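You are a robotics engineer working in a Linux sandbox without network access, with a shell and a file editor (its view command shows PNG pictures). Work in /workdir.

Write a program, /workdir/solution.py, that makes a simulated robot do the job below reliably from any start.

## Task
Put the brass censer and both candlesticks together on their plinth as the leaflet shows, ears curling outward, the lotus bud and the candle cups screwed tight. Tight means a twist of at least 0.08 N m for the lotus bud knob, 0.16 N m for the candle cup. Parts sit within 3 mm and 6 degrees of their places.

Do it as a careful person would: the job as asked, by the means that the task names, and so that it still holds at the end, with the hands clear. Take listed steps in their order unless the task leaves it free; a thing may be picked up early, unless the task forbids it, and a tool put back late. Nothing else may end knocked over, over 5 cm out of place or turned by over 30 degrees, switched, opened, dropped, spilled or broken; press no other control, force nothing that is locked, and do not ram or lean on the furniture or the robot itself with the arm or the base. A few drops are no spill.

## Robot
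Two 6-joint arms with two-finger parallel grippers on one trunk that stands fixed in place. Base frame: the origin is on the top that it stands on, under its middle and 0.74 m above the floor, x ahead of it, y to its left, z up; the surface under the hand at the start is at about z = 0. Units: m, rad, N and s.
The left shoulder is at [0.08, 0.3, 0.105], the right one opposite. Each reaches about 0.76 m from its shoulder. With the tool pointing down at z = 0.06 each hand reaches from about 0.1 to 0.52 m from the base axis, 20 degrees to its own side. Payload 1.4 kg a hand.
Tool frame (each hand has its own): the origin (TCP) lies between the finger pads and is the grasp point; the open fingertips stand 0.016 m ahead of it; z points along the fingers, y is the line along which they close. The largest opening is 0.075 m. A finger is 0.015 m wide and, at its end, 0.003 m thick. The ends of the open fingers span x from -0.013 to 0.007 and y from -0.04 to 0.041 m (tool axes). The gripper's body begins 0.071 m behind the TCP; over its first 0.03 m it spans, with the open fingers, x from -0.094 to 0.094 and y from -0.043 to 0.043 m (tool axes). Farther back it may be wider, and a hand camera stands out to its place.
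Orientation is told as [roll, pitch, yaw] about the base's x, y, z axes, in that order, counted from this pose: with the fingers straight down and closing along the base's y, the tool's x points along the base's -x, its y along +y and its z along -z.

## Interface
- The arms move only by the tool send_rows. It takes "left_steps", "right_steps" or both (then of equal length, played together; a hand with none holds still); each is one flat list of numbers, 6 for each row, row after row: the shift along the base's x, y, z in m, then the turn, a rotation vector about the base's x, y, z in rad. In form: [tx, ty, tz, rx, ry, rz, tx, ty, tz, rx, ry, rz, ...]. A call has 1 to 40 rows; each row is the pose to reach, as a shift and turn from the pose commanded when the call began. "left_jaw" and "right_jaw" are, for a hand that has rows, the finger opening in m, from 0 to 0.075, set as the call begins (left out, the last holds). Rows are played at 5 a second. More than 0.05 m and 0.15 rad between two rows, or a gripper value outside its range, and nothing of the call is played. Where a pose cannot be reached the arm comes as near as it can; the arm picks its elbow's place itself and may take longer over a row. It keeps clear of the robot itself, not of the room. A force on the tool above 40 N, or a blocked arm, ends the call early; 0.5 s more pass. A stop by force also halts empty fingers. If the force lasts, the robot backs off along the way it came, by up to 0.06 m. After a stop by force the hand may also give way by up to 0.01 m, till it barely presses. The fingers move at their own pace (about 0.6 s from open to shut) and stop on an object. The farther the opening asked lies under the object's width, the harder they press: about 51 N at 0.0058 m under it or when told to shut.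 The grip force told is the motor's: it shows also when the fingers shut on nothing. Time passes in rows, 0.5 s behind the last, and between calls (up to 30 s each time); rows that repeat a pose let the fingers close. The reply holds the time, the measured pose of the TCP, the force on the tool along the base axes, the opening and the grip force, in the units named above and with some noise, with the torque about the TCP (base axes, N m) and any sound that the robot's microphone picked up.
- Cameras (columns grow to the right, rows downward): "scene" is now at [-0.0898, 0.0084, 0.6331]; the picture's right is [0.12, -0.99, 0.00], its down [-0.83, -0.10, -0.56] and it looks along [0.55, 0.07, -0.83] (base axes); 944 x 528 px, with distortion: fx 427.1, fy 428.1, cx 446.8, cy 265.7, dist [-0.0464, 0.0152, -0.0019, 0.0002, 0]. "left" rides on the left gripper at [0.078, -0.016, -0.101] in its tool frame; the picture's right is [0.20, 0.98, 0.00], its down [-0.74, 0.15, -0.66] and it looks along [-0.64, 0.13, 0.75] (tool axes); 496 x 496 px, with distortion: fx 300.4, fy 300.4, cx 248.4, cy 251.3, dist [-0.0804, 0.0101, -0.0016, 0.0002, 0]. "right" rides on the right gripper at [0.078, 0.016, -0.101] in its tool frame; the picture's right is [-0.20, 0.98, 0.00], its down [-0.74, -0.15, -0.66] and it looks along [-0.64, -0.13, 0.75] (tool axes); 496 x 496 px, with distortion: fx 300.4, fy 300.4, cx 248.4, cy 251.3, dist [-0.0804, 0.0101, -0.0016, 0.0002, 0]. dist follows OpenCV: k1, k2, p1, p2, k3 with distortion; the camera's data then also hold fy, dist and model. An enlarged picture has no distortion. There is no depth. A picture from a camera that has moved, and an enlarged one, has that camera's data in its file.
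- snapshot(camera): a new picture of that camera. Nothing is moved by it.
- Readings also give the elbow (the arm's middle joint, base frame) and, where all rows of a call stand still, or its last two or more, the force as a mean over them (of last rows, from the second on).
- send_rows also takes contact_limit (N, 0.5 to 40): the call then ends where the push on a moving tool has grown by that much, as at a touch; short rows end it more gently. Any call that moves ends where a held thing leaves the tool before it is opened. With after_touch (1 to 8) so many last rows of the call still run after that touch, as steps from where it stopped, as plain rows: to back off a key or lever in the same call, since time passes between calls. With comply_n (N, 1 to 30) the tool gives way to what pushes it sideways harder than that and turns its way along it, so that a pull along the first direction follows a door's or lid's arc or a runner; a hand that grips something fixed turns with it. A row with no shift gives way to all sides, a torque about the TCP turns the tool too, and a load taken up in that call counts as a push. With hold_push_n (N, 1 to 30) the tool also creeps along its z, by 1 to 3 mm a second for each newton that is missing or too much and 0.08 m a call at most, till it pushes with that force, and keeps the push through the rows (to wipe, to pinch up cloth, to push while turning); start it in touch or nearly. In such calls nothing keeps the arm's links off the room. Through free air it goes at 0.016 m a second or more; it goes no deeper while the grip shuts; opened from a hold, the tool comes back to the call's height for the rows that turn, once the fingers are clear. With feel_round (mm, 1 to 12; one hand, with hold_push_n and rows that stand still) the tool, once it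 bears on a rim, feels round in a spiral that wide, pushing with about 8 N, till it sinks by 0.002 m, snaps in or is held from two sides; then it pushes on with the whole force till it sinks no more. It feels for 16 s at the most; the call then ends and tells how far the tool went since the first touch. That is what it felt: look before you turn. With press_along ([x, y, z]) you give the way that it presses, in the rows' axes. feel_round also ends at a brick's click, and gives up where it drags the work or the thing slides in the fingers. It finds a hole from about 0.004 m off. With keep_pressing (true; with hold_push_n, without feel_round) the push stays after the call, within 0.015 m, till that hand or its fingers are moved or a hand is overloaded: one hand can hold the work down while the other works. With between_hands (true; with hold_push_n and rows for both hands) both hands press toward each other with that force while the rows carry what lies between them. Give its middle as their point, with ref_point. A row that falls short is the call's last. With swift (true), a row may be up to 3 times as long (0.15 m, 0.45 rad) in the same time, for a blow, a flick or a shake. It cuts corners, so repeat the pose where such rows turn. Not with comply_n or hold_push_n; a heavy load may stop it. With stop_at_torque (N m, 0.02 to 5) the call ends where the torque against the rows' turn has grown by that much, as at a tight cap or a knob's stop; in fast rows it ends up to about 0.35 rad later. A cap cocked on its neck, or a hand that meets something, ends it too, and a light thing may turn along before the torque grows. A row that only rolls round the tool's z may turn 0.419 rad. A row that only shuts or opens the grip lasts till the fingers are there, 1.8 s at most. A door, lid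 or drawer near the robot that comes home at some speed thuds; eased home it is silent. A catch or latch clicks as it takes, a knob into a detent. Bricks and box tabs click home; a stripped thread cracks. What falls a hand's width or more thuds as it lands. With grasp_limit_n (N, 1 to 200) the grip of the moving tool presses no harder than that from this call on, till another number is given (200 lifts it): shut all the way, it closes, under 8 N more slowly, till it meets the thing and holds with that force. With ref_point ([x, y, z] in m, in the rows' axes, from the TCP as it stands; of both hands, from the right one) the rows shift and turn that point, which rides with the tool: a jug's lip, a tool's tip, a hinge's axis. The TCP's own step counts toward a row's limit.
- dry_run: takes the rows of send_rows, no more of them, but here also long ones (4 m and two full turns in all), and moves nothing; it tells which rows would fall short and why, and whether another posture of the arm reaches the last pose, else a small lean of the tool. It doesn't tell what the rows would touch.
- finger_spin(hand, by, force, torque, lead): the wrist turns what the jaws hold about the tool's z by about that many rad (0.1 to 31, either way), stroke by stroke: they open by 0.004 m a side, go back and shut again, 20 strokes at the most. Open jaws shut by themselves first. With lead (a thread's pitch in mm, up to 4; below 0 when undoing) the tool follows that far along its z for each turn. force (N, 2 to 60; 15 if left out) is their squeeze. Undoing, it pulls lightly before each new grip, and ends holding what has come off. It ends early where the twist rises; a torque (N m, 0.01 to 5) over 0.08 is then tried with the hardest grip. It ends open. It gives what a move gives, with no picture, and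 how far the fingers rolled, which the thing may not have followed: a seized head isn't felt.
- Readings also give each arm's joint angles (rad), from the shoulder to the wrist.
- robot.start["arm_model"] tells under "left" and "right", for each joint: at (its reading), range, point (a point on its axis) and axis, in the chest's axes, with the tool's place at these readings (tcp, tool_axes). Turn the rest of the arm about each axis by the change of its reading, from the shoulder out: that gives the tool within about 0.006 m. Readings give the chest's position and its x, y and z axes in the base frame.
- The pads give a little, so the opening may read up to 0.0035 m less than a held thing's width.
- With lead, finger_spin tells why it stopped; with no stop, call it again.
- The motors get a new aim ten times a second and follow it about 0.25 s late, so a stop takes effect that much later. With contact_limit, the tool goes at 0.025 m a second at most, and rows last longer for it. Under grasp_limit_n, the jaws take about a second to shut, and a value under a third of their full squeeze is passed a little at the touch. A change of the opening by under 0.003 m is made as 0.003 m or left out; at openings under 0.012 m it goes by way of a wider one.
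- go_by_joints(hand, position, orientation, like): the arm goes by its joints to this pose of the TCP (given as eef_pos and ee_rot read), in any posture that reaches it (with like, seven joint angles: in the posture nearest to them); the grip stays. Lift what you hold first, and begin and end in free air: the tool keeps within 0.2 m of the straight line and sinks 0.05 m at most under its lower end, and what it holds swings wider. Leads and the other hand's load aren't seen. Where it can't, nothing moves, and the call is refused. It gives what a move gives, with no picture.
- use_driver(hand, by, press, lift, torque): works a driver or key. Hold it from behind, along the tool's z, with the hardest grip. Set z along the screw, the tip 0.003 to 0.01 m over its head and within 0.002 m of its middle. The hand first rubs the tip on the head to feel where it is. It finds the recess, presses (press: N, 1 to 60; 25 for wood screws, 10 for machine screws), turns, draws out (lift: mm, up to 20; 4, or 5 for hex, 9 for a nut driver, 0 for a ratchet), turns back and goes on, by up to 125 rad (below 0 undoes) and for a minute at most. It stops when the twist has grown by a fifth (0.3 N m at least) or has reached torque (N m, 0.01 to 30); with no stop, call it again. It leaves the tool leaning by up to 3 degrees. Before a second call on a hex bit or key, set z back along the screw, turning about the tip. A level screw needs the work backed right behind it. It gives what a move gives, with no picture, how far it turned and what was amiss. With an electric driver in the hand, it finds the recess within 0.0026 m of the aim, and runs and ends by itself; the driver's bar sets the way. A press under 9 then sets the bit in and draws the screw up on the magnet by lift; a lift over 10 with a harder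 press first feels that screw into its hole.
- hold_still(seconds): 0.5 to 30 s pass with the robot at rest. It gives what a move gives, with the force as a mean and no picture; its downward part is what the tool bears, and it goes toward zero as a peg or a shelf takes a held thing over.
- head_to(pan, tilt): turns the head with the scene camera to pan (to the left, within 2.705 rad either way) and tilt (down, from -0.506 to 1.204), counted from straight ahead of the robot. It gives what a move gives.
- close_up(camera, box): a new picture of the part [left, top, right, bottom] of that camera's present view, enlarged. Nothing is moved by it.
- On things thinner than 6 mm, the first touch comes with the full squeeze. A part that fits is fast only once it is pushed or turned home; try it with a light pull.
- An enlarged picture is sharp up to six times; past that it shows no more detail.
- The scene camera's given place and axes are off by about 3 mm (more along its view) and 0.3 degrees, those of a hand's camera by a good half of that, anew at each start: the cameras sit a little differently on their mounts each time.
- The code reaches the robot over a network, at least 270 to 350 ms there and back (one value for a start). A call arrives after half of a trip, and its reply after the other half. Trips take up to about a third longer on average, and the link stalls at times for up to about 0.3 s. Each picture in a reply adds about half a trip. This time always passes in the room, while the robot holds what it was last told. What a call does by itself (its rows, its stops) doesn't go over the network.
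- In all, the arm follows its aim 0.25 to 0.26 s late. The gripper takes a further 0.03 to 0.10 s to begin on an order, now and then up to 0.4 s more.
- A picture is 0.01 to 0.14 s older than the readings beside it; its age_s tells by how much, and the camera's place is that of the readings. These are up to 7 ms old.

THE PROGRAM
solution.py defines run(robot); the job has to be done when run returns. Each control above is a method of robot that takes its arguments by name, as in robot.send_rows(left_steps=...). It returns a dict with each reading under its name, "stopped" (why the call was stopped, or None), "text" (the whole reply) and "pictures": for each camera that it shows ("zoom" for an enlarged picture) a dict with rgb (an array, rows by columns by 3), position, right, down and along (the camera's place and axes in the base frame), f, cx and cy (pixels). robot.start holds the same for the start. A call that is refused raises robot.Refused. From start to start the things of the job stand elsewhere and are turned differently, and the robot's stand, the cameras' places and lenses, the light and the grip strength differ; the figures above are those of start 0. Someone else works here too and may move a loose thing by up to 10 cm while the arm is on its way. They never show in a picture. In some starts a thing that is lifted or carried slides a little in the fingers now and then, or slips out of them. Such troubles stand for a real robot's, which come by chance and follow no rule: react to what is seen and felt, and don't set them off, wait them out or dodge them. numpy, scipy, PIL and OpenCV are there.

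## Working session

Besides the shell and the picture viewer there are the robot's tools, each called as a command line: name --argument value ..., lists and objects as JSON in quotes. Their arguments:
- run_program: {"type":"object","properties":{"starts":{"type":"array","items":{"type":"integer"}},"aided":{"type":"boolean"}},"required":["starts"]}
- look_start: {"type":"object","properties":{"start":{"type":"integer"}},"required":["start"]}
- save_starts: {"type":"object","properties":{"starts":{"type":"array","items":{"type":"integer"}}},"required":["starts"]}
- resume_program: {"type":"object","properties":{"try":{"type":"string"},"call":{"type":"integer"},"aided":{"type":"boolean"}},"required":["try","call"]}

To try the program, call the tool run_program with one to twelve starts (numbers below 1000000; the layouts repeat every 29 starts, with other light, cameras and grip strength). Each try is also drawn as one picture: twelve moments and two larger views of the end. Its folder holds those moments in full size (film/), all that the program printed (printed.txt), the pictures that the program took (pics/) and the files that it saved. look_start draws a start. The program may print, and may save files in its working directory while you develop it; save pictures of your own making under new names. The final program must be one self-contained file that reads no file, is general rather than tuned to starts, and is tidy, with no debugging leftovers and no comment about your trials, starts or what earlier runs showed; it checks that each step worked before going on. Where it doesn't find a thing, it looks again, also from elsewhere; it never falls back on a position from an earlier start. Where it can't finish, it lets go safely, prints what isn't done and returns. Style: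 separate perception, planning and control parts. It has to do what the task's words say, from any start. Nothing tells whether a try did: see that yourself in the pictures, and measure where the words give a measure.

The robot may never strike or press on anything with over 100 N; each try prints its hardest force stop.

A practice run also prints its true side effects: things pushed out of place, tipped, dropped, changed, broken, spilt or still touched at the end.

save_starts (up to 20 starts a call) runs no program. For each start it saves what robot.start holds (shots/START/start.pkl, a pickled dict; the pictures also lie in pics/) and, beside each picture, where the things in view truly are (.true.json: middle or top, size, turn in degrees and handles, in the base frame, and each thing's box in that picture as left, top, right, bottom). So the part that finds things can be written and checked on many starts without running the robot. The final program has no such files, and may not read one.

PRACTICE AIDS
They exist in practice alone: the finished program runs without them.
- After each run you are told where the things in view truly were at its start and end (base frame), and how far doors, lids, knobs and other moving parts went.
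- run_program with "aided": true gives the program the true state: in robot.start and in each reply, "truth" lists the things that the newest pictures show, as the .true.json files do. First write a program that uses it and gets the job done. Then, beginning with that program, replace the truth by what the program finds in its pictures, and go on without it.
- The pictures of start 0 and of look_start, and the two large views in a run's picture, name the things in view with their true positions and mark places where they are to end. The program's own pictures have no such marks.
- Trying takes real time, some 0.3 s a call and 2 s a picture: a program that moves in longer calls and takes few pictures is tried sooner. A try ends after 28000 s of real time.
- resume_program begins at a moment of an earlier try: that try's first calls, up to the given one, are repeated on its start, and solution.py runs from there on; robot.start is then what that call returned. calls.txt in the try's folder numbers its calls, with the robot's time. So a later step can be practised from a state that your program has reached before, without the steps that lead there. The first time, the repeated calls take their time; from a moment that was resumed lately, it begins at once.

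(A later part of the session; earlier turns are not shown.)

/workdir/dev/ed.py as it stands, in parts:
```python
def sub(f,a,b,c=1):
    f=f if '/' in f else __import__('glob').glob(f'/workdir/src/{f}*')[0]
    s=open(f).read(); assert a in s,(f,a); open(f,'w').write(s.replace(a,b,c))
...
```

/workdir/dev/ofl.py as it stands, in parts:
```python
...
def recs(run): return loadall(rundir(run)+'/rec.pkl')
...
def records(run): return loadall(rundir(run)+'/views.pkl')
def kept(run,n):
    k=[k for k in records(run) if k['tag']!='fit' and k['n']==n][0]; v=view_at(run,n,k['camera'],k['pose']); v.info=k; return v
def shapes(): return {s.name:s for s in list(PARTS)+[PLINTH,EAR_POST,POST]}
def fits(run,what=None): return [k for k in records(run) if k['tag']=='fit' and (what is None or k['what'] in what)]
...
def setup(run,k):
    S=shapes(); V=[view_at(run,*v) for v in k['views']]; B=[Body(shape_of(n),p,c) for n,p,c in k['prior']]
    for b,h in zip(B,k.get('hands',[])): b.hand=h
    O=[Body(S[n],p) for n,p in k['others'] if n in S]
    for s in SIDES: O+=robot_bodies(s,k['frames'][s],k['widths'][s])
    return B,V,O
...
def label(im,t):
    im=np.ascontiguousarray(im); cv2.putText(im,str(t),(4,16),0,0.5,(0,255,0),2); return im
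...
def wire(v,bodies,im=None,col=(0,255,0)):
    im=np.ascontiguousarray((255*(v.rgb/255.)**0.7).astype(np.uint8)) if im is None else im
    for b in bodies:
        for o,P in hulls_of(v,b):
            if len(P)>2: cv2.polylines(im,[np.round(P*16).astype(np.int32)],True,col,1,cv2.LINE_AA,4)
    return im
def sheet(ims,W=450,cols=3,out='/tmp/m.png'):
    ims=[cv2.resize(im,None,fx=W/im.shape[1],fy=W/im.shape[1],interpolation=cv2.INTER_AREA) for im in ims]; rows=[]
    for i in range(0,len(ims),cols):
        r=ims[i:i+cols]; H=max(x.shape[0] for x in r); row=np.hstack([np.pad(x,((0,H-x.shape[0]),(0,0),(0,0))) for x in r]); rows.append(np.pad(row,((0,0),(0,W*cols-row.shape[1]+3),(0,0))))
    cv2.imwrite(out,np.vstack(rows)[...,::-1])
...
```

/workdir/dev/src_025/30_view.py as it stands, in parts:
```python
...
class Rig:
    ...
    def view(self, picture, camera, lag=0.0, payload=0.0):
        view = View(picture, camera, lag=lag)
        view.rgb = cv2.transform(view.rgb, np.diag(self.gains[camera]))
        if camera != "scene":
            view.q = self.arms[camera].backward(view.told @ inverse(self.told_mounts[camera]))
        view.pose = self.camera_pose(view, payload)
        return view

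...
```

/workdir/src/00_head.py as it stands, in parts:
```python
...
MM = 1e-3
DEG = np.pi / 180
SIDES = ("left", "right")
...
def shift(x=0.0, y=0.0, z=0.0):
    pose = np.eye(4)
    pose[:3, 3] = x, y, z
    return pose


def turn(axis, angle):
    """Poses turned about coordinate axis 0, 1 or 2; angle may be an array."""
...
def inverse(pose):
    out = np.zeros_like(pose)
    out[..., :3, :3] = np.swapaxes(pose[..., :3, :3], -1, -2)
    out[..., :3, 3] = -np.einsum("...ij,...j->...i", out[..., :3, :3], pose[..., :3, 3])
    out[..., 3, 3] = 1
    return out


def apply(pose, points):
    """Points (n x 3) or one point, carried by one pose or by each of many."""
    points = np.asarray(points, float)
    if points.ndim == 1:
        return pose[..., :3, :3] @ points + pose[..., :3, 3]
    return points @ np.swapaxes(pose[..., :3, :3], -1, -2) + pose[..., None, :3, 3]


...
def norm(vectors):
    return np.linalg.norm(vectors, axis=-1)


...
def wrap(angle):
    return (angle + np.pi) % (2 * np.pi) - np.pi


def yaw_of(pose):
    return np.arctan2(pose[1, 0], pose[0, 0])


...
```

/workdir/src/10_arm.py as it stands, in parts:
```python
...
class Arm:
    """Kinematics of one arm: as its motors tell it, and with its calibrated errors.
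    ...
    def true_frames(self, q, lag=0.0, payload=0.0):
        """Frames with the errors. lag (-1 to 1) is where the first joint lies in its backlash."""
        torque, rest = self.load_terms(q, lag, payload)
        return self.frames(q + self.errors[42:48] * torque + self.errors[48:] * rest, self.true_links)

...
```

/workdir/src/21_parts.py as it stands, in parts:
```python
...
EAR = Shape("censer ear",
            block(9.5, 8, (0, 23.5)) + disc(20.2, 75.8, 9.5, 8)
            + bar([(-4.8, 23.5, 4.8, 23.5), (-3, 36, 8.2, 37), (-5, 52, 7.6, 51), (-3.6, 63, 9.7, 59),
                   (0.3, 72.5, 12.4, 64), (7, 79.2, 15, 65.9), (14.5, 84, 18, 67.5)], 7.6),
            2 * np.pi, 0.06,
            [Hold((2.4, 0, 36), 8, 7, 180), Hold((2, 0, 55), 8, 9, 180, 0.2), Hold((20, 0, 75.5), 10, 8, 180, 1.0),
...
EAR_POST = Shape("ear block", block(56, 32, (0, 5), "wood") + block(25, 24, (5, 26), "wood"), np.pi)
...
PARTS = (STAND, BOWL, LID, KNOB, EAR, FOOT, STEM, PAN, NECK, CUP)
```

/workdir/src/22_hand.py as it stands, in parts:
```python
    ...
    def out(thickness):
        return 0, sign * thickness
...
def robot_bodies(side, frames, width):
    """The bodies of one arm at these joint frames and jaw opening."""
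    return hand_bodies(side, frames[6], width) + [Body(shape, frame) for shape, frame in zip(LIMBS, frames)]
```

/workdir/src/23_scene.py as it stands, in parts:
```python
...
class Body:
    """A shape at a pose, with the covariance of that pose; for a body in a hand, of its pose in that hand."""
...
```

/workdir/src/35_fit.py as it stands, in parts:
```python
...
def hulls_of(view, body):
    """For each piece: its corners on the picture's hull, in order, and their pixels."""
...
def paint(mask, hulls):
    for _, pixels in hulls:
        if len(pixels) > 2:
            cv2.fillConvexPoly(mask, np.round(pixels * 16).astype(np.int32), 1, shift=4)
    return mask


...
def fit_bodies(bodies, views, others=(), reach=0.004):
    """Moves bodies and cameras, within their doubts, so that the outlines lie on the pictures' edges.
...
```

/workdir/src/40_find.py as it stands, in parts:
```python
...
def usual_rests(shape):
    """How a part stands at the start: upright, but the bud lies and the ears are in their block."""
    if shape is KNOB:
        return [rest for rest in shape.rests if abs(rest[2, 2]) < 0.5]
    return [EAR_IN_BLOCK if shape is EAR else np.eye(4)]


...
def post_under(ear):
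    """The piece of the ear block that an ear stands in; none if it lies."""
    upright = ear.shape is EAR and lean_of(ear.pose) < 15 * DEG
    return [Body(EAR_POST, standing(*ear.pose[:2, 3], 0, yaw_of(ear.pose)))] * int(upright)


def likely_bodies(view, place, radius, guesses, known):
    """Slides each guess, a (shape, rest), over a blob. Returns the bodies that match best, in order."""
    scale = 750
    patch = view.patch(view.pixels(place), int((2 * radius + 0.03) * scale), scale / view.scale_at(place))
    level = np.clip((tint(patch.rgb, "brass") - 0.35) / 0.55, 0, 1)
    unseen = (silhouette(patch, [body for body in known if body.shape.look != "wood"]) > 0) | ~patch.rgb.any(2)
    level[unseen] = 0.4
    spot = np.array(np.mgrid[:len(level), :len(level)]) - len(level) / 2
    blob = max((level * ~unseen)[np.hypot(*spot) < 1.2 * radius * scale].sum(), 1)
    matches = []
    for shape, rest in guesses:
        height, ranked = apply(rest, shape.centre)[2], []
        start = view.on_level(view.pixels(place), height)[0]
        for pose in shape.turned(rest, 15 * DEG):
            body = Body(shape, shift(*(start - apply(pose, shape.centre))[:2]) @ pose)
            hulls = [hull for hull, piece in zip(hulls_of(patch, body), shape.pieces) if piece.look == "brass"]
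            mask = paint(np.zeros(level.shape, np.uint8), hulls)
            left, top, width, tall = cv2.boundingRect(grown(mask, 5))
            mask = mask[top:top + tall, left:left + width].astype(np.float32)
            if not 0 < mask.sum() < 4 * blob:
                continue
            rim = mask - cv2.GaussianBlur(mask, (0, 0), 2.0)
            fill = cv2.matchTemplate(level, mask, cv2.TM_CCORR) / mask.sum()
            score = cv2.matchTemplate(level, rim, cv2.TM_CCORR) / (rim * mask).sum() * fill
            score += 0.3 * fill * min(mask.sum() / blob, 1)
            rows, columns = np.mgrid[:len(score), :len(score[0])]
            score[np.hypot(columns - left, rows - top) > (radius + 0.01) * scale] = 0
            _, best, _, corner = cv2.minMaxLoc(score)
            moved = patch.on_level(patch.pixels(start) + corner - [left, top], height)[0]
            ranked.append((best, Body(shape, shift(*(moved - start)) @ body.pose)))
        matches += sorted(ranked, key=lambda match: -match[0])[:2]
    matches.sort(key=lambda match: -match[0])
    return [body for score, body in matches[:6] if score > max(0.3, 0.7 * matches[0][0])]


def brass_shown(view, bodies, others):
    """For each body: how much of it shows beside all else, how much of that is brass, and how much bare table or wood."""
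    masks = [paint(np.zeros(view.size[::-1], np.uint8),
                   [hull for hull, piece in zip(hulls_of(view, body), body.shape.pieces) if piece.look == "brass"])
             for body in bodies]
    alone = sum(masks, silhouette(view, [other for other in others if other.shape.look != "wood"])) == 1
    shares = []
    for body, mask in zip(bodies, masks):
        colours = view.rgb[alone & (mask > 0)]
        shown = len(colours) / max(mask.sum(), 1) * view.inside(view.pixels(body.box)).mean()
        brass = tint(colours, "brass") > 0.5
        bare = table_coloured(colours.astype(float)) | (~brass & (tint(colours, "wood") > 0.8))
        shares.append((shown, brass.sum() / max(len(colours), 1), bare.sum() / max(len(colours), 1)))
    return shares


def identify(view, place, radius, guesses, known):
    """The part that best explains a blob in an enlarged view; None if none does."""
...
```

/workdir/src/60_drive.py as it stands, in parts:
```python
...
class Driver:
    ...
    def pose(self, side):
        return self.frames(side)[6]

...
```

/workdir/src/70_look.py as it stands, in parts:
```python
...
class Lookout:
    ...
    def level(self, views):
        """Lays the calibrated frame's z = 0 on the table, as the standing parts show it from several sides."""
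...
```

View /tmp/m.png

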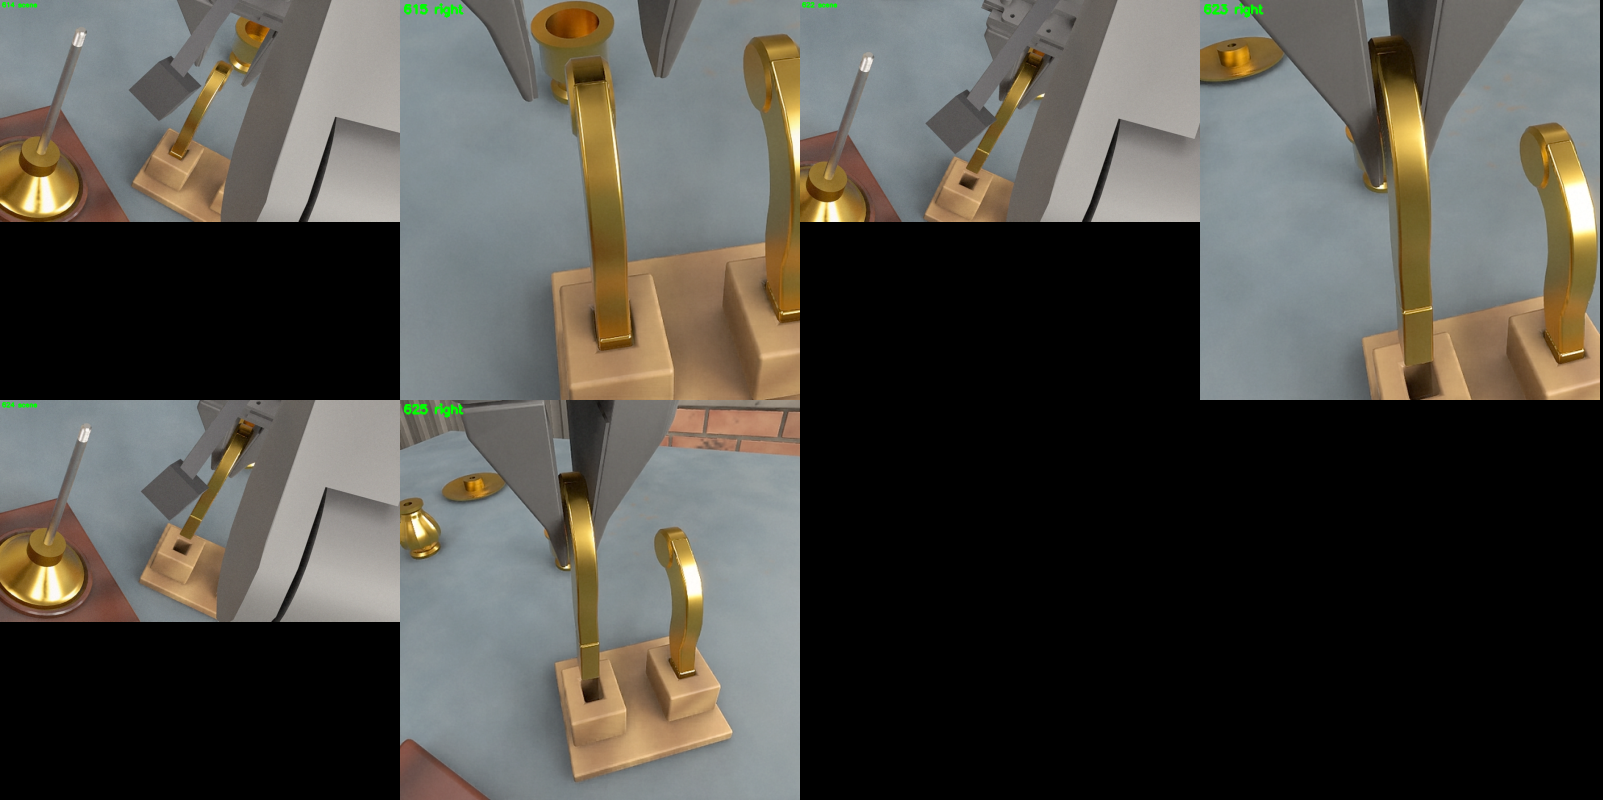

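```bash
cd /workdir && grep -n "^SURE\|^LIKELY\|SURE, \|LIKELY, " src/*.py; sed -n '/^class Shape/,/^class Body/p' src/20_shapes.py; grep "blob.*ear" runs/027_start25/log.txt | cut -c1-200 | head; cat > /tmp/e1.py <<'EOF'
exec(open('/workdir/dev/ofl.py').read())
run='027_start25'
for k in fits(run,['locate']):
    if k['prior'][0][0]!='censer ear' or k['n']==globals().get('last'): continue
    last=k['n']
    B,V,O=setup(run,k)
    for v,d in zip(V,k['doubts']): v.doubt=d
    p=B[0].pose; out=[]
    for mid in (EAR.centre,EAR.middle):
      for yaw in (0,180,173,187,166,194):
        c=shift(*apply(p,mid)); b=Body(EAR,c@turn(2,yaw*DEG)@inverse(c)@p,B[0].doubt)
        O2=[o for o in O if not(o.shape is EAR_POST and norm(o.pose[:2,3]-p[:2,3])<0.01)]+post_under(b)
        fit_bodies([b],V,O2,9*MM); out.append(f'{yaw}:{b.support:.2f}/{yaw_of(b.pose)/DEG:.0f}')
    print(k['n'],' '.join(out))
EOF
python3 /tmp/e1.py
```

```text
src/40_find.py:5:SURE, LIKELY = 0.7, 0.5
class Shape:
    """A rigid thing. Its origin is the middle of its underside and z is its axis.

    period is the turn about z after which it looks the same; 0 if it is round.
    """

    def __init__(self, name, pieces, period=0.0, mass=0.0, holds=(), gap=6 * MM):
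        self.name, self.pieces, self.period, self.mass, self.holds, self.gap = name, pieces, period, mass, holds, gap
        self.corners = np.concatenate([piece.corners for piece in pieces])
        self.low, self.high = self.corners.min(0), self.corners.max(0)
        self.middle = (self.low + self.high) / 2
        self.radius = norm(self.corners - self.middle).max()
        self.box = np.array(list(itertools.product(*zip(self.low, self.high))))
        self.look = pieces[0].look

    def centre(self):
        """About where its weight acts."""
        return np.average([piece.corners.mean(0) for piece in self.pieces], 0,
                          [ConvexHull(piece.corners).volume for piece in self.pieces])

    def rests(self):
        """The different poses in which it can lie on a level top, its centre over the origin."""
        arms = self.corners - self.centre
        rocking = rotation_of([0.02, 0.03, 0.01]) @ np.array(list(itertools.product((-1, 1), repeat=3))).T * 1.5 * DEG
        downs = []
        for down in sorted(ConvexHull(self.corners).equations[:, :3], key=lambda normal: normal[2]):
            twins = down * [[1, 1, 1], [-1, -1, 1] if self.period == np.pi else [1, 1, 1]]
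            known = any(abs(other[2] - down[2]) < 0.1 if self.period == 0 else (twins @ other).max() > 0.95
                        for other in downs)
            if not known and (arms @ unit(down + rocking.T).T).max(0).min() > (arms @ down).max() - 0.01 * MM:
                downs.append(down)
        return [make_pose(Rotation.align_vectors([-UP], [down])[0].as_matrix(), UP * (arms @ down).max())
                @ shift(*-self.centre) for down in downs]

    def turned(self, rest, step):
        """A rest turned about the vertical in steps, through all the ways in which it looks different."""
        span = self.period if abs(rest[2, 2]) > 0.999 else 2 * np.pi
        return turn(2, np.arange(0, max(span - 1e-6, 1e-6), step)) @ rest

    def field(self):
        """Distances to the shape on a grid around it: first corner, cell size, values."""
        cell = max(1.25 * MM, (np.prod(self.high - self.low + 0.03) / 3e5) ** (1 / 3))
        corner = self.low - 0.015
        filled = np.zeros(np.ceil((self.high + 0.015 - corner) / cell).astype(int) + 1, bool)
        for piece in self.pieces:
            spans = tuple(slice(int(a), int(b) + 2) for a, b in
                          zip((piece.corners.min(0) - corner) / cell, (piece.corners.max(0) - corner) / cell))
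            points = np.moveaxis(np.mgrid[spans], 0, -1) * cell + corner
            filled[spans] |= piece.distance(points) < 0.4 * cell
        cells = np.where(filled, 1 - distance_transform_edt(filled), distance_transform_edt(~filled))
        return corner, cell, (cells * cell).astype(np.float32)

    def distance(self, points):
        """How far points in the shape's frame are from it; negative inside it."""
        if len(self.pieces) <= 2 and not self.pieces[0].round:
            return np.min([piece.distance(points) for piece in self.pieces], 0)
        corner, cell, values = self.field
        place = (points - corner) / cell
        within = np.clip(place, 0, np.array(values.shape) - 1)
        index = (within + 0.5).astype(int)
        near = values[index[..., 0], index[..., 1], index[..., 2]]
        return np.copysign(np.hypot(near, norm(place - within) * cell), near)

    def clusters(self):
        """The surface as groups of points: (middle, radius, points) for each."""
        groups = [piece.skin(self.gap) for piece in self.pieces]
        if self.holds:
            groups = [np.concatenate(groups)]
        return [(g.mean(0), norm(g - g.mean(0)).max(), g) for g in groups]

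    def filling(self):
        """Some points spread evenly through its brass."""
        points = np.random.default_rng(0).uniform(self.low, self.high, (6000, 3))
        inside = np.min([piece.distance(points) for piece in self.pieces if piece.look == "brass"], 0) < -0.5 * MM
        return points[inside][:100]

    def grasps(self):
        """Tool poses in the shape's frame, by hold, lean and azimuth; NaN where a hold has none."""
        return np.array([hold.tool_poses() for hold in self.holds])


LEANS = np.arange(-127.5, 136, 7.5) * DEG
AZIMUTHS = np.arange(24) * 15 * DEG
FINGER_END = 15.5 * MM
WIDE_OPEN = 75 * MM


class Hold:
    """A place to grip a shape, in mm.

    point lies midway between the two pads, which are width apart. The fingers' ends
    reach depth below it. every is the turn (degrees) between the azimuths that fit.
    give is by how many degrees the pads turn the part as they shut; at a slanted hold that is more.
    """

    def __init__(self, point, width, depth, every=15, cost=0.0, slanted=False):
        self.point, self.width, self.depth = np.array(point) * MM, width * MM, depth * MM
        self.fits = (np.round(AZIMUTHS / DEG) - 90 * slanted) % every == 0
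        self.opening = min(WIDE_OPEN, self.width + 18 * MM)
        self.cost, self.slanted, self.give = cost, slanted, 4.0 if slanted else 1.2

    def tool_pose(self, lean, azimuth):
        """The tool in the shape's frame, leaning from the shape's axis toward azimuth."""
        pad = shift((self.depth - 6 * MM) * np.sin(lean), 0,
                    max(self.depth * np.cos(lean), min(self.depth, 7 * MM)) - FINGER_END)
        return shift(*self.point) @ turn(2, azimuth) @ turn(1, -lean) @ FINGERS_DOWN @ pad

    def tool_poses(self):
        poses = np.array([self.tool_pose(lean, AZIMUTHS) for lean in LEANS])
        poses[:, ~self.fits] = np.nan
        return poses


def bar(rungs, thickness):
    """A flat curved bar from rungs across it, each (x, z, x, z) in mm."""
    return sum((plate(np.reshape([a, b], (4, 2)), thickness) for a, b in zip(rungs, rungs[1:])), [])


def disc(x, z, radius, thickness):
    angles = np.arange(24) * np.pi / 12
    return plate(np.c_[x + radius * np.cos(angles), z + radius * np.sin(angles)], thickness)


[91 146s]   blob scene [ 0.215 -0.495  0.02 ] 0.035 ('censer ear', array([ 0.2145, -0.4892,  0.0051]), 0.82, 4)
[92 146s]   blob scene [ 0.255 -0.469  0.02 ] 0.035 ('censer ear', array([ 0.2437, -0.4516,  0.005 ]), 0.78, 3)
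[105 164s]   blob scene [ 0.195 -0.468  0.02 ] 0.01 ('censer ear', array([ 0.1929, -0.4628,  0.0052]), 0.82, 3)
[106 164s]   blob scene [ 0.255 -0.473  0.02 ] 0.035 ('censer ear', array([ 0.2583, -0.4741,  0.005 ]), 0.74, 2)
[111 180s]   blob scene [ 0.259 -0.476  0.02 ] 0.039 ('censer ear', array([ 0.2587, -0.4747,  0.0049]), 0.71, 3)
[141 222s]   blob scene [ 0.232 -0.519  0.02 ] 0.015 ('censer ear', array([ 0.2201, -0.4984,  0.005 ]), 0.72, 3)
[184 289s]   blob scene [ 0.259 -0.476  0.02 ] 0.039 ('censer ear', array([ 0.2322, -0.4402,  0.005 ]), 0.79, 3)
[229 371s]   blob scene [ 0.218 -0.498  0.02 ] 0.039 ('censer ear', array([ 0.2135, -0.489 ,  0.005 ]), 0.78, 3)
[275 441s]   blob scene [ 0.198 -0.473  0.02 ] 0.019 ('censer ear', array([ 0.194 , -0.4639,  0.005 ]), np.float64(0.75), 3)
[281 453s]   blob scene [ 0.257 -0.476  0.02 ] 0.054 ('censer ear', array([ 0.2518, -0.469 ,  0.0051]), 0.73, 3)
615 0:0.64/127 180:0.77/-55 173:0.76/-60 187:0.74/-53 166:0.77/-63 194:0.52/-44 0:0.64/127 180:0.77/-57 173:0.76/-60 187:0.75/-54 166:0.67/-64 194:0.43/-43
788 0:0.43/-120 180:0.29/60 173:0.25/54 187:0.29/67 166:0.13/45 194:0.29/73 0:0.43/-120 180:0.15/61 173:0.16/53 187:0.14/66 166:0.14/46 194:0.13/74
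852 0:0.80/54 180:0.27/-127 173:0.25/-133 187:0.27/-121 166:0.24/-139 194:0.19/-112 0:0.80/54 180:0.27/-127 173:0.27/-131 187:0.24/-121 166:0.20/-139 194:0.26/-116
907 0:0.48/125 180:0.61/-55 173:0.68/-59 187:0.53/-51 166:0.51/-62 194:0.42/-45 0:0.48/125 180:0.74/-55 173:0.57/-58 187:0.51/-50 166:0.52/-66 194:0.41/-44
965 0:0.31/-64 180:0.25/114 173:0.21/107 187:0.26/121 166:0.14/101 194:0.27/127 0:0.31/-64 180:0.14/115 173:0.14/108 187:0.17/123 166:0.13/100 194:0.19/128
```

```bash
cd /workdir && cat src/23_scene.py; sed -n 1,112p src/40_find.py
```

```text
# =============================================================================
# Models: the state of the work
# =============================================================================

class Body:
    """A shape at a pose, with the covariance of that pose; for a body in a hand, of its pose in that hand."""

    hand, times_taken = None, 0

    def __init__(self, shape, pose, doubt=None):
        self.shape, self.pose, self.doubt = shape, pose, doubt
        self.shown = self.support = self.evidence = 0.0
        self.borne_out = np.zeros(0)

    @property
    def middle(self):
        return apply(self.pose, self.shape.middle)

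    @property
    def box(self):
        return apply(self.pose, self.shape.box)


class Seat:
    """A place for a part: on the part in a base seat, or with no base on the table.

    entry is how far the part goes into or onto its base, the last of it by a thread, if any.
    twist (N m) is how tight it is screwed.
    """

    def __init__(self, shape, base=None, offset=np.eye(4), entry=0.0, thread=0.0, twist=0.0):
        self.shape, self.base, self.offset, self.entry = shape, base, offset, entry
        self.thread, self.twist = thread, twist
        self.part, self.tight = None, False

    @property
    def pose(self):
        return self.raised(0.0)

    def raised(self, height):
        return (self.base.part.pose if self.base else np.eye(4)) @ shift(z=height) @ self.offset

    @property
    def play(self):
        """How far off a part may be and still go in."""
        return 1.4 * MM if self.base and self.base.shape is PLINTH else 0.8 * MM

    @property
    def done(self):
        return self.part is not None and (self.tight or not self.twist)

    def rests_on(self, other):
        return self is other or (self.base is not None and self.base.rests_on(other))

    def error(self, part):
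        """How far a part is from this seat: sideways, in height, and in angle."""
        local = inverse(self.pose) @ part.pose
        period = self.shape.period
        yaw = abs((yaw_of(local) + period / 2) % period - period / 2) if period else 0.0
        return norm(local[:2, 3]), local[2, 3], max(lean_of(local), yaw)

    def takes(self, part):
        """Whether a part sits here; a screwed one may still be at the start of its thread."""
        aside, height, angle = self.error(part)
        upright = lean_of(part.pose) < (2.2 if self.base.shape is PLINTH else 5) * DEG
        return aside < 5 * MM and -3 * MM < height < 2.2 * MM + self.thread and angle < 6 * DEG and upright


def leaflet_steps(plinth):
    """The seats of the finished set, in the steps that the leaflet shows."""
    feet = [Seat(FOOT, plinth, shift(sign * RING_OFFSET, 0, PLINTH_TOP), 5 * MM) for sign in (-1, 1)]
    stand = Seat(STAND, plinth, shift(z=PLINTH_TOP), 5 * MM)
    bowl = Seat(BOWL, stand, shift(z=45 * MM), 10 * MM)
    lid = Seat(LID, bowl, shift(z=68 * MM), 7 * MM)
    knob = Seat(KNOB, lid, shift(z=35 * MM), 8 * MM, 6.2 * MM, 0.08)
    ears = [Seat(EAR, bowl, turn(2, side) @ shift(SOCKET_OFFSET, 0, 29.5 * MM), 22 * MM) for side in (0, np.pi)]
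    on_rods = [[Seat(shape, foot, shift(z=height * MM), FOOT.high[2] - height * MM, *screw) for foot in feet]
               for shape, height, *screw in ((STEM, 35.7), (PAN, 85.7), (NECK, 101.7), (CUP, 139.7, 4.2 * MM, 0.16))]
    return [[stand], feet, [bowl], [lid], [knob], ears] + on_rods


class Grip:
    """A part in one hand: the hold that it is gripped by, and its pose in the tool's frame.

    anchor is that pose as it was best measured since the part last slid, and anchored_by how well.
    """

    anchor, anchored_by = None, 0

    def __init__(self, side, part, hold, pose):
        self.side, self.part, self.hold, self.pose = side, part, hold, pose

    @property
    def bite(self):
        """How far the part reaches in between the pads."""
        x, y, z = apply(self.pose, self.part.shape.clusters[0][2]).T
        inward = np.min([FINGER_END - z, 7 * MM - x, x + 7 * MM + 0.8 * (FINGER_END - z)], 0)
        return inward[abs(y) > self.hold.width / 2 - 2.5 * MM].max(initial=0.0)


class Scene:
    """What is known of the things on the table."""

    def __init__(self):
        self.plinth = Seat(PLINTH)
        self.steps = leaflet_steps(self.plinth)
        self.seats = sum(self.steps, [])
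        self.loose, self.fixtures, self.grip = [], [], None
        self.table = None

    def note_table(self):
        """Takes the area between the things found and the robot's stand as sure to be table."""
        points = [body.middle[:2] for body in self.things()] + [(0, 0.3), (0, -0.3)]
        self.table = ConvexHull(points).equations

    def parts(self):
        """All parts that are known, wherever they are."""
        return self.loose + [seat.part for seat in self.seats if seat.part] + ([self.grip.part] if self.grip else [])

    def things(self, without=()):
        """Everything known that stands on the table."""
        bodies = self.loose + self.fixtures + [seat.part for seat in [self.plinth] + self.seats if seat.part]
        return [body for body in bodies if body not in without]

    def shortage(self, shape):
        return sum(seat.shape is shape for seat in self.seats) - sum(part.shape is shape for part in self.parts())

    def missing(self):
        return [shape for shape in PARTS if self.shortage(shape) > 0]

    def floor(self):
        """How high a hand has to stay for parts whose places are not known."""
        return max((shape.high[2] for shape in self.missing()), default=0.0)

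    def pending(self):
        """The unfinished seats of the first unfinished step."""
        steps = ([seat for seat in step if not seat.done] for step in self.steps)
        return next((step for step in steps if step), [])

    def stack(self, base):
        """The parts in a seat and on top of it."""
        return [seat.part for seat in [self.plinth] + self.seats if seat.part and seat.rests_on(base)]

    def carry(self, seat, change):
        """Moves a seat's part by a change in the base frame, with the censer or candlestick that it belongs to."""
        root = seat
        while root.base not in (None, self.plinth):
            root = root.base
        for part in self.stack(root):
            part.pose = nudge(part.pose, difference(change @ part.pose, part.pose))

    def fill(self, seat, part):
        """Notes that a part sits in a seat."""
        self.forget(part)
        if seat.base is None:
            self.loose.append(part)
            return
        local = inverse(seat.pose) @ part.pose
        play = local[:2, 3] * (seat.base is self.plinth)
        seat.part, part.pose = part, seat.pose @ standing(*play, max(local[2, 3], 0) * (seat.twist > 0), yaw_of(local))

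    def forget(self, part):
        """Notes that a part, and all that sat on it, is no longer where it was."""
        self.loose = [body for body in self.loose if body is not part]
        if self.grip and self.grip.part is part:
            self.grip = None
        for base in [seat for seat in self.seats if seat.part is part]:
            for seat in self.seats:
                if seat.rests_on(base):
                    seat.part = None


# =============================================================================
# Perception: finding things
# =============================================================================

SURE, LIKELY = 0.7, 0.5
TABLE_AREA = (-0.06, 0.72), (-0.88, 0.88)
EAR_IN_BLOCK = shift(z=5 * MM) @ turn(1, 3 * DEG)


def table_coloured(rgb):
    return rgb[..., 2] - rgb[..., 0] > 0.03 * (rgb[..., 2] + rgb[..., 0])


def grown(mask, pixels):
    return cv2.dilate(mask.astype(np.uint8), cv2.getStructuringElement(cv2.MORPH_ELLIPSE, (2 * pixels + 1,) * 2))


def find_plinth(view, arms):
    """The best place for the plinth's dark red top in a wide view; None if none is good."""
    step, half = 4 * MM, 52
    grid = level_grid((-0.1, 0.7), (-0.7, 0.7), step, PLINTH_TOP)
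    colours = view.colours_at(grid)
    red, green, blue = np.moveaxis(colours, -1, 0)
    evidence = ((red - green > 0.03 * (red + green)) & (red - green > 1.3 * (green - blue))) * 1.0 - table_coloured(colours)
    evidence *= cv2.remap(silhouette(view, arms), view.pixels(grid).astype(np.float32), None, cv2.INTER_NEAREST) == 0
    offsets, best = level_grid((-half * step, (half + 0.5) * step), (-half * step, (half + 0.5) * step), step, 0), None
    for yaw in np.arange(0, 180, 2) * DEG:
        outside = (abs(apply(turn(2, -yaw), offsets)) - PLINTH.high)[..., :2].max(-1)
        top, border = outside < 0, (outside > 0) & (outside < 0.025)
        score = cv2.filter2D(evidence, -1, top / top.sum() - border / border.sum(), borderType=cv2.BORDER_CONSTANT)
        if score.max() > (best[0] if best else 0.8):
            best = score.max(), standing(*grid.reshape(-1, 3)[score.argmax(), :2], 0, yaw)
    return best and Body(PLINTH, best[1], spread(5, 5, 1.5, 0.15, 0.15, 2))


def find_leaflet(landmarks, rng):
    """The leaflet's leaning board as an obstacle, from the landmarks in its print; None if they show none."""
    points = landmarks[(abs(landmarks - [0.58, 0, 0.17]) < [0.27, 0.8, 0.13]).all(1)]
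    if len(points) < 30:
        return None
    corners = points[rng.integers(0, len(points), (200, 3))]
    normals = np.cross(corners[:, 1] - corners[:, 0], corners[:, 2] - corners[:, 0])
    near = (abs(((points[:, None] - corners[:, 0]) * unit(normals)).sum(-1)) < 4 * MM) & (norm(normals) > 1e-3)
    points = points[near[:, near.sum(0).argmax()]]
    if len(points) < 25:
        return None
    normal = np.linalg.svd(points - points.mean(0), full_matrices=False)[2][2]
    frame = standing(*points.mean(0)[:2], 0, np.arctan(normal[1] / normal[0]))
    local = apply(inverse(frame), points) / MM
    slope, foot = np.polyfit(local[:, 2], local[:, 0], 1)
    left, right = np.percentile(local[:, 1], [1, 99])
    span = min(left - 30, right - 400), max(right + 30, left + 400)
    side = [(foot - 6, 0), (foot + 285 * slope - 6, 285), (foot + 285 * slope + 40, 285), (foot + 285 * slope + 90, 0)]
    return Body(Shape("leaflet", [Piece(np.array([(x, y, z) for x, z in side for y in span]) * MM, "paper", None)]), frame)


def brass_blobs(view, known):
    """Patches of brass on the table that no known body explains, as (place, radius), largest first."""
    wooden = [body for body in known if body.shape.look == "wood"]
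    explained = silhouette(view, [body for body in known if body not in wooden])
    brass = (tint(view.smooth, "brass") > 0.8) & (grown(explained, 2 if view.camera == "scene" else 7) == 0)
    count, labels, boxes, _ = cv2.connectedComponentsWithStats(grown(brass, 2))
    table = table_coloured(view.smooth) | (silhouette(view, wooden) > 0)
    blobs = []
    for label in np.flatnonzero(boxes[1:, 4] > 40) + 1:
        left, top, width, height, _ = boxes[label]
        window = np.s_[max(top - 8, 0):top + height + 8, max(left - 8, 0):left + width + 8]
        own = labels[window] == label
        place = view.on_level([left + width / 2, top + height / 2], 0.02)[0]
        scale = view.scale_at(place)
        area, radius = (brass[window] & own).sum() / scale ** 2, max(width, height) / 2 / scale
        on_table = all(low < value < high for value, (low, high) in zip(place, TABLE_AREA))
        if on_table and area > 1.1e-4 and radius < 0.15 and table[window][(grown(own, 6) > 0) & ~own].mean() > 0.15:
            blobs.append((area, place, radius))
    return [blob[1:] for blob in sorted(blobs, key=lambda blob: -blob[0])]


def well_seen(view, points, blockers):
    """Which points a wide view shows with room for a part around them."""
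    pixels, mask = view.pixels(points), past_fingers(view)
    seen = view.inside(pixels, 30) & ((norm(points - view.eye) < 0.45) | (view.camera == "scene"))
    for corner in itertools.product((-25, 25), repeat=2):
        seen[seen] = mask[tuple((pixels[seen] + corner).astype(int).T[::-1])] > 0
    seen[seen] = ~hidden(view.eye, points[seen], blockers, 8 * MM)
    return seen


def usual_rests(shape):
    """How a part stands at the start: upright, but the bud lies and the ears are in their block."""
    if shape is KNOB:
        return [rest for rest in shape.rests if abs(rest[2, 2]) < 0.5]
    return [EAR_IN_BLOCK if shape is EAR else np.eye(4)]


class Cover:
    """Tells how a part would fall, in some views, on brass that nothing else explains and on bare ground."""

    def __init__(self, shape, views, others):
        self.shape, self.views, self.maps = shape, views, []
        for view in views:
            alike, robot, wood = (grown(silhouette(view, [body for body in others if body.shape.look == look]), 2) > 0
                                  for look in ("brass", "robot", "wood"))
            level = tint(view.smooth, "brass")
            brass = level > np.where(wood, 0.9, 0.6)
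            bare = (level < 0.55) & (table_coloured(view.smooth) | (tint(view.smooth, "wood") > 0.8)) & ~robot
            self.maps.append((np.dstack([brass, bare]) & ~alike[..., None]).astype(np.uint8))

    def shares(self, poses, views=None):
        """For each pose, the shares of the part on such brass and on bare ground, each summed over the views."""
        points = apply(poses, self.shape.filling)
        return sum(cv2.remap(marks, view.pixels(points).astype(np.float32), None, cv2.INTER_NEAREST).mean(1)
                   for view, marks in zip(views or self.views, self.maps)).T
```

```bash
cd /workdir && ls -lt dev | head -30; ls -lt /tmp/*.py | head -30; cat dev/ed.py; ls runs | tr '\n' ' '; du -sh runs; df -h /workdir | tail -1
```

```text
total 184
-rw-r--r-- 1 agent agent 1533 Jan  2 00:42 replay.py
-rw-r--r-- 1 agent agent 2002 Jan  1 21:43 cov_test.py
-rw-r--r-- 1 agent agent  640 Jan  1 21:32 cov_stat.py
drwxr-xr-x 2 agent agent 4096 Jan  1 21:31 src_025
-rw-r--r-- 1 agent agent  805 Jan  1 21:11 tr.py
-rw-r--r-- 1 agent agent  651 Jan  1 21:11 slides.py
-rw-r--r-- 1 agent agent 2922 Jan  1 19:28 plan_test.py
-rw-r--r-- 1 agent agent 2595 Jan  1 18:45 selfc.py
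-rwxr-xr-x 1 agent agent  234 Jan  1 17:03 sl.sh
-rw-r--r-- 1 agent agent   23 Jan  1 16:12 few.py
-rw-r--r-- 1 agent agent 2299 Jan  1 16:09 plan_ck.py
-rw-r--r-- 1 agent agent 4634 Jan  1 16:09 ofl.py
-rw-r--r-- 1 agent agent 4719 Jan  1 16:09 rec.py
-rwxr-xr-x 1 agent agent  401 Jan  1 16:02 lg.sh
-rw-r--r-- 1 agent agent  715 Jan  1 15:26 servo.py
-rw-r--r-- 1 agent agent 1342 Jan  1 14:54 carve_show.py
-rw-r--r-- 1 agent agent 1660 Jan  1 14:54 carve.py
-rw-r--r-- 1 agent agent  377 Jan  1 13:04 ed.py
-rw-r--r-- 1 agent agent  540 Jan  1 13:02 mont.py
-rw-r--r-- 1 agent agent  974 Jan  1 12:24 sv.py
-rw-r--r-- 1 agent agent 2826 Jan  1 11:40 s3.py
-rw-r--r-- 1 agent agent 2332 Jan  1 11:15 s2.py
-rw-r--r-- 1 agent agent 2169 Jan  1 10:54 r1.py
-rw-r--r-- 1 agent agent 1949 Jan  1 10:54 s1.py
-rw-r--r-- 1 agent agent 8286 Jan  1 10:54 e1.py
-rw-r--r-- 1 agent agent 1922 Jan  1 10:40 tour.py
-rw-r--r-- 1 agent agent  640 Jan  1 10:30 t5.py
-rw-r--r-- 1 agent agent 3173 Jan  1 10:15 refine.py
-rw-r--r-- 1 agent agent 1308 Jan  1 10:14 fit_test.py
-rw-r--r-- 1 agent agent   680 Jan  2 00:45 /tmp/e1.py
-rw-r--r-- 1 agent agent   787 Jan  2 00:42 /tmp/d1.py
-rw-r--r-- 1 agent agent   497 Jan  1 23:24 /tmp/g3.py
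-rw-r--r-- 1 agent agent  1280 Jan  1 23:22 /tmp/g2.py
-rw-r--r-- 1 agent agent 14285 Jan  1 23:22 /tmp/35_old.py
-rw-r--r-- 1 agent agent  1405 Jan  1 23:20 /tmp/g1.py
-rw-r--r-- 1 agent agent   753 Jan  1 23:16 /tmp/e4.py
-rw-r--r-- 1 agent agent   580 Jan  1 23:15 /tmp/e3.py
-rw-r--r-- 1 agent agent   635 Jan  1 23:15 /tmp/e2.py
-rw-r--r-- 1 agent agent  8483 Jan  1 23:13 /tmp/50_old.py
-rw-r--r-- 1 agent agent  1827 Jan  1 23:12 /tmp/rb.py
-rw-r--r-- 1 agent agent   772 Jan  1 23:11 /tmp/r3.py
-rw-r--r-- 1 agent agent  1368 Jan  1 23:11 /tmp/r1.py
-rw-r--r-- 1 agent agent   325 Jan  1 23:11 /tmp/r2.py
-rw-r--r-- 1 agent agent   296 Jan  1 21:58 /tmp/h.py
-rw-r--r-- 1 agent agent  1450 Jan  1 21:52 /tmp/rel.py
-rw-r--r-- 1 agent agent   643 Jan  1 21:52 /tmp/g.py
-rw-r--r-- 1 agent agent   953 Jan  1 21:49 /tmp/f2.py
-rw-r--r-- 1 agent agent  1612 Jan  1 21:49 /tmp/f.py
-rw-r--r-- 1 agent agent   278 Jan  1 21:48 /tmp/b.py
-rw-r--r-- 1 agent agent   545 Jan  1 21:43 /tmp/pt3.py
-rw-r--r-- 1 agent agent   315 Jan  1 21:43 /tmp/pt2.py
-rw-r--r-- 1 agent agent   928 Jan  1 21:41 /tmp/pt.py
-rw-r--r-- 1 agent agent  4141 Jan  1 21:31 /tmp/e.py
-rw-r--r-- 1 agent agent   292 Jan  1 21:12 /tmp/v2.py
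-rw-r--r-- 1 agent agent   597 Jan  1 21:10 /tmp/v1.py
-rw-r--r-- 1 agent agent   761 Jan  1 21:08 /tmp/p3.py
-rw-r--r-- 1 agent agent  1146 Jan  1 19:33 /tmp/p2.py
-rw-r--r-- 1 agent agent  1105 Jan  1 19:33 /tmp/p1.py
-rw-r--r-- 1 agent agent   183 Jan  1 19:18 /tmp/c1.py
def sub(f,a,b,c=1):
    f=f if '/' in f else __import__('glob').glob(f'/workdir/src/{f}*')[0]
    s=open(f).read(); assert a in s,(f,a); open(f,'w').write(s.replace(a,b,c))
def between(f,a,b,new):
    f=f if '/' in f else __import__('glob').glob(f'/workdir/src/{f}*')[0]
    s=open(f).read(); i=s.index(a); j=s.index(b,i+1) if b else len(s); open(f,'w').write(s[:i]+new+s[j:])
003_start0 004_start0 005_start0 005_start6 006_start23 006_start3 006_start9 007_start4 007_start9 008_start9 009_start4 009_start9 010_start4 010_start9 011_start4 011_start9 012_start0 012_start4 012_start9 013_start0 013_start9 014_start0 015_start0 016_start0 017_start0 017_start1 018_start0 018_start1 019_start0 020_start0 021_start0 021_start1 021_start13 021_start2 022_start0 022_start1 022_start13 022_start2 023_start0 023_start1 023_start13 023_start2 024_start0 024_start1 025_start1 025_start10 025_start11 025_start13 025_start19 025_start2 025_start21 025_start27 025_start33 025_start35 026_start12 026_start14 026_start15 026_start32 026_start38 026_start40 026_start5 026_start62 026_start7 026_start8 027_start16 027_start17 027_start18 027_start20 027_start22 027_start24 027_start25 027_start28 027_start43 027_start44 11G	runs
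/dev/vda        252G   12G   70G  15% /
```

```bash
cd /workdir && cp -r src dev/src_027 && cat > /tmp/id1.py <<'EOF'
# identify standing ears in recorded blob views; compare with truth
exec(open('/workdir/dev/ofl.py').read())
if sys.argv[1]=='old': exec(open('/workdir/dev/src_027/40_find.py').read())
S=shapes(); bad=0; tot=0; sup=[]
for run in [os.path.basename(r) for r in sorted(glob.glob('/workdir/runs/02[5-7]_*'))]:
    R=recs(run)
    ks=[k for k in records(run) if k['tag']=='blob' and k['n']<500]
    for k in ks:
        T=None
        for r in R[:k['n']][::-1]:
            T=[t for t in r['reply'].get('truth') or [] if t['name']=='censer ear']
            if T: break
        if not T: continue
        T=[t for t in T if norm(np.array(t['centre'][:2])-k['place'][:2])<0.045]
        if not T or (k['post'] and k['post'][0][0]!='censer ear') or k['radius']<0.021: continue
        v=kept(run,k['n']); known=[Body(S[n],p) for n,p in k['bodies'] if n in S]
        arms={s:Arm(s) for s in SIDES}
        for s in SIDES: known+=robot_bodies(s,arms[s].true_frames(k['qs'][s]),0.075)
        b=identify(v,k['place'],k['radius'],[(sh,rest) for sh in PARTS for rest in usual_rests(sh)],known)
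        tot+=1
        if b is None or b.shape is not EAR: print(run,k['n'],'->',b and b.shape.name,'was',[p[0] for p in k['post']],round(k['radius'],3)); continue
        e=wrap(yaw_of(b.pose)-T[0]['yaw']*DEG)/DEG; sup.append(b.support)
        if abs(e)>12: bad+=1; print(run,k['n'],'yaw err',round(e),round(b.support,2))
    records.cache_clear(); recs.cache_clear()
print(tot,bad,np.percentile(sup,[5,25,50]))
EOF
python3 - <<'EOF'
exec(open('/workdir/dev/ed.py').read())
sub('40','''def likely_bodies(view''','''def brass_mask(view, body):
    """Where a body's brass would show; the tenon of an upright ear does not."""
    pairs = list(zip(hulls_of(view, body), body.shape.pieces))[len(post_under(body)):]
    return paint(np.zeros(view.size[::-1], np.uint8), [hull for hull, piece in pairs if piece.look == "brass"])


def likely_bodies(view''')
sub('40','''            hulls = [hull for hull, piece in zip(hulls_of(patch, body), shape.pieces) if piece.look == "brass"]
            mask = paint(np.zeros(level.shape, np.uint8), hulls)
''','''            mask = brass_mask(patch, body)
''')
sub('40','''        matches += sorted(ranked, key=lambda match: -match[0])[:2]
''','''        ranked.sort(key=lambda match: -match[0])
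        turned_round = [match for match in ranked[2:] if (match[1].pose @ inverse(ranked[0][1].pose))[0, 0] < -0.5]
        matches += ranked[:2] + turned_round[:1]
''')
sub('40','''    masks = [paint(np.zeros(view.size[::-1], np.uint8),
                   [hull for hull, piece in zip(hulls_of(view, body), body.shape.pieces) if piece.look == "brass"])
             for body in bodies]
''','''    masks = [brass_mask(view, body) for body in bodies]
''')
EOF
(time python3 /tmp/id1.py old > /tmp/o1.txt 2>&1 & time python3 /tmp/id1.py new > /tmp/o2.txt 2>&1; wait) 2>&1 | grep real; cat /tmp/o1.txt; echo; cat /tmp/o2.txt
```

```text
real	0m27.386s
real	0m27.624s
025_start10 82 -> None was [] 0.031
025_start10 86 -> None was ['censer ear'] 0.06
025_start27 82 -> None was [] 0.029
025_start27 86 -> None was [] 0.048
025_start27 87 -> None was [] 0.036
025_start27 498 -> None was [] 0.022
026_start12 85 -> None was [] 0.034
026_start12 88 -> None was [] 0.022
026_start12 106 -> None was [] 0.04
026_start12 113 -> None was [] 0.021
026_start14 83 -> None was [] 0.026
026_start32 83 -> None was [] 0.022
026_start7 79 -> None was [] 0.043
026_start7 91 -> None was [] 0.036
027_start18 81 -> None was [] 0.026
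027_start18 85 -> None was [] 0.031
027_start18 89 -> None was [] 0.025
027_start18 96 yaw err 178 0.71
027_start24 80 -> None was [] 0.025
027_start24 85 -> None was [] 0.038
027_start24 88 -> None was [] 0.024
027_start25 91 yaw err -177 0.82
027_start25 92 yaw err -172 0.78
027_start25 106 yaw err -172 0.74
027_start25 111 -> None was ['censer ear'] 0.039
027_start25 184 -> None was ['censer ear'] 0.039
027_start25 189 -> None was [] 0.037
027_start25 229 yaw err -174 0.78
027_start25 281 yaw err -176 0.73
027_start43 144 -> None was [] 0.023
87 6 [0.7136 0.7802 0.8123]

025_start10 82 -> None was [] 0.031
025_start10 86 -> None was ['censer ear'] 0.06
025_start27 82 -> None was [] 0.029
025_start27 87 -> None was [] 0.036
025_start27 498 -> None was [] 0.022
026_start12 85 -> None was [] 0.034
026_start12 88 -> None was [] 0.022
026_start12 106 -> None was [] 0.04
026_start12 113 -> None was [] 0.021
026_start14 83 -> None was [] 0.026
026_start5 79 -> None was ['censer ear'] 0.04
026_start7 79 -> None was [] 0.043
027_start18 85 -> None was [] 0.031
027_start18 89 -> None was [] 0.025
027_start18 96 yaw err 178 0.71
027_start24 80 -> None was [] 0.025
027_start24 85 -> None was [] 0.038
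027_start24 88 -> None was [] 0.024
027_start25 91 yaw err -177 0.82
027_start25 189 -> None was [] 0.037
027_start25 229 yaw err -174 0.78
027_start43 144 -> None was [] 0.023
87 3 [0.7145 0.7781 0.8147]
```

```bash
cd /workdir && cat > /tmp/id2.py <<'EOF'
exec(open('/workdir/dev/ofl.py').read())
S=shapes(); ims=[]
_lb=likely_bodies
def likely_bodies(*a):
    global BB
    BB=_lb(*a); print([(b.shape.name[-4:],round(yaw_of(b.pose)/DEG)) for b in BB]); return BB
for run,n in (('027_start25',91),('027_start25',229),('027_start18',96),('026_start5',79)):
    k=[k for k in records(run) if k['tag']=='blob' and k['n']==n][0]
    v=kept(run,n); known=[Body(S[n],p) for n,p in k['bodies'] if n in S]
    arms={s:Arm(s) for s in SIDES}
    for s in SIDES: known+=robot_bodies(s,arms[s].true_frames(k['qs'][s]),0.075)
    b=identify(v,k['place'],k['radius'],[(sh,rest) for sh in PARTS for rest in usual_rests(sh)],known)
    print(run,n,[(b.shape.name[-4:],round(yaw_of(b.pose)/DEG),round(b.support,2),round(b.evidence,4)) for b in BB])
    ims.append(label(wire(v,[b] if b else BB[:1]),n))
sheet(ims,700,2)
EOF
python3 /tmp/id2.py
```

```text
[(' ear', -60), (' ear', 135)]
027_start25 91 [(' ear', -59, 0.82, np.float64(0.0483)), (' ear', 125, 0.82, np.float64(0.0556))]
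[(' ear', -60), (' ear', 135)]
027_start25 229 [(' ear', -59, 0.82, np.float64(0.0462)), (' ear', 128, 0.78, np.float64(0.0535))]
[(' ear', -90), (' ear', 90)]
027_start18 96 [(' ear', -92, 0.71, np.float64(0.044)), (' ear', 88, 0.71, np.float64(0.0469))]
[(' ear', -60), (' ear', 135)]
026_start5 79 [(' ear', -63, 0.44, np.float64(-0.0191)), (' ear', 132, 0.49, np.float64(-0.0076))]
```

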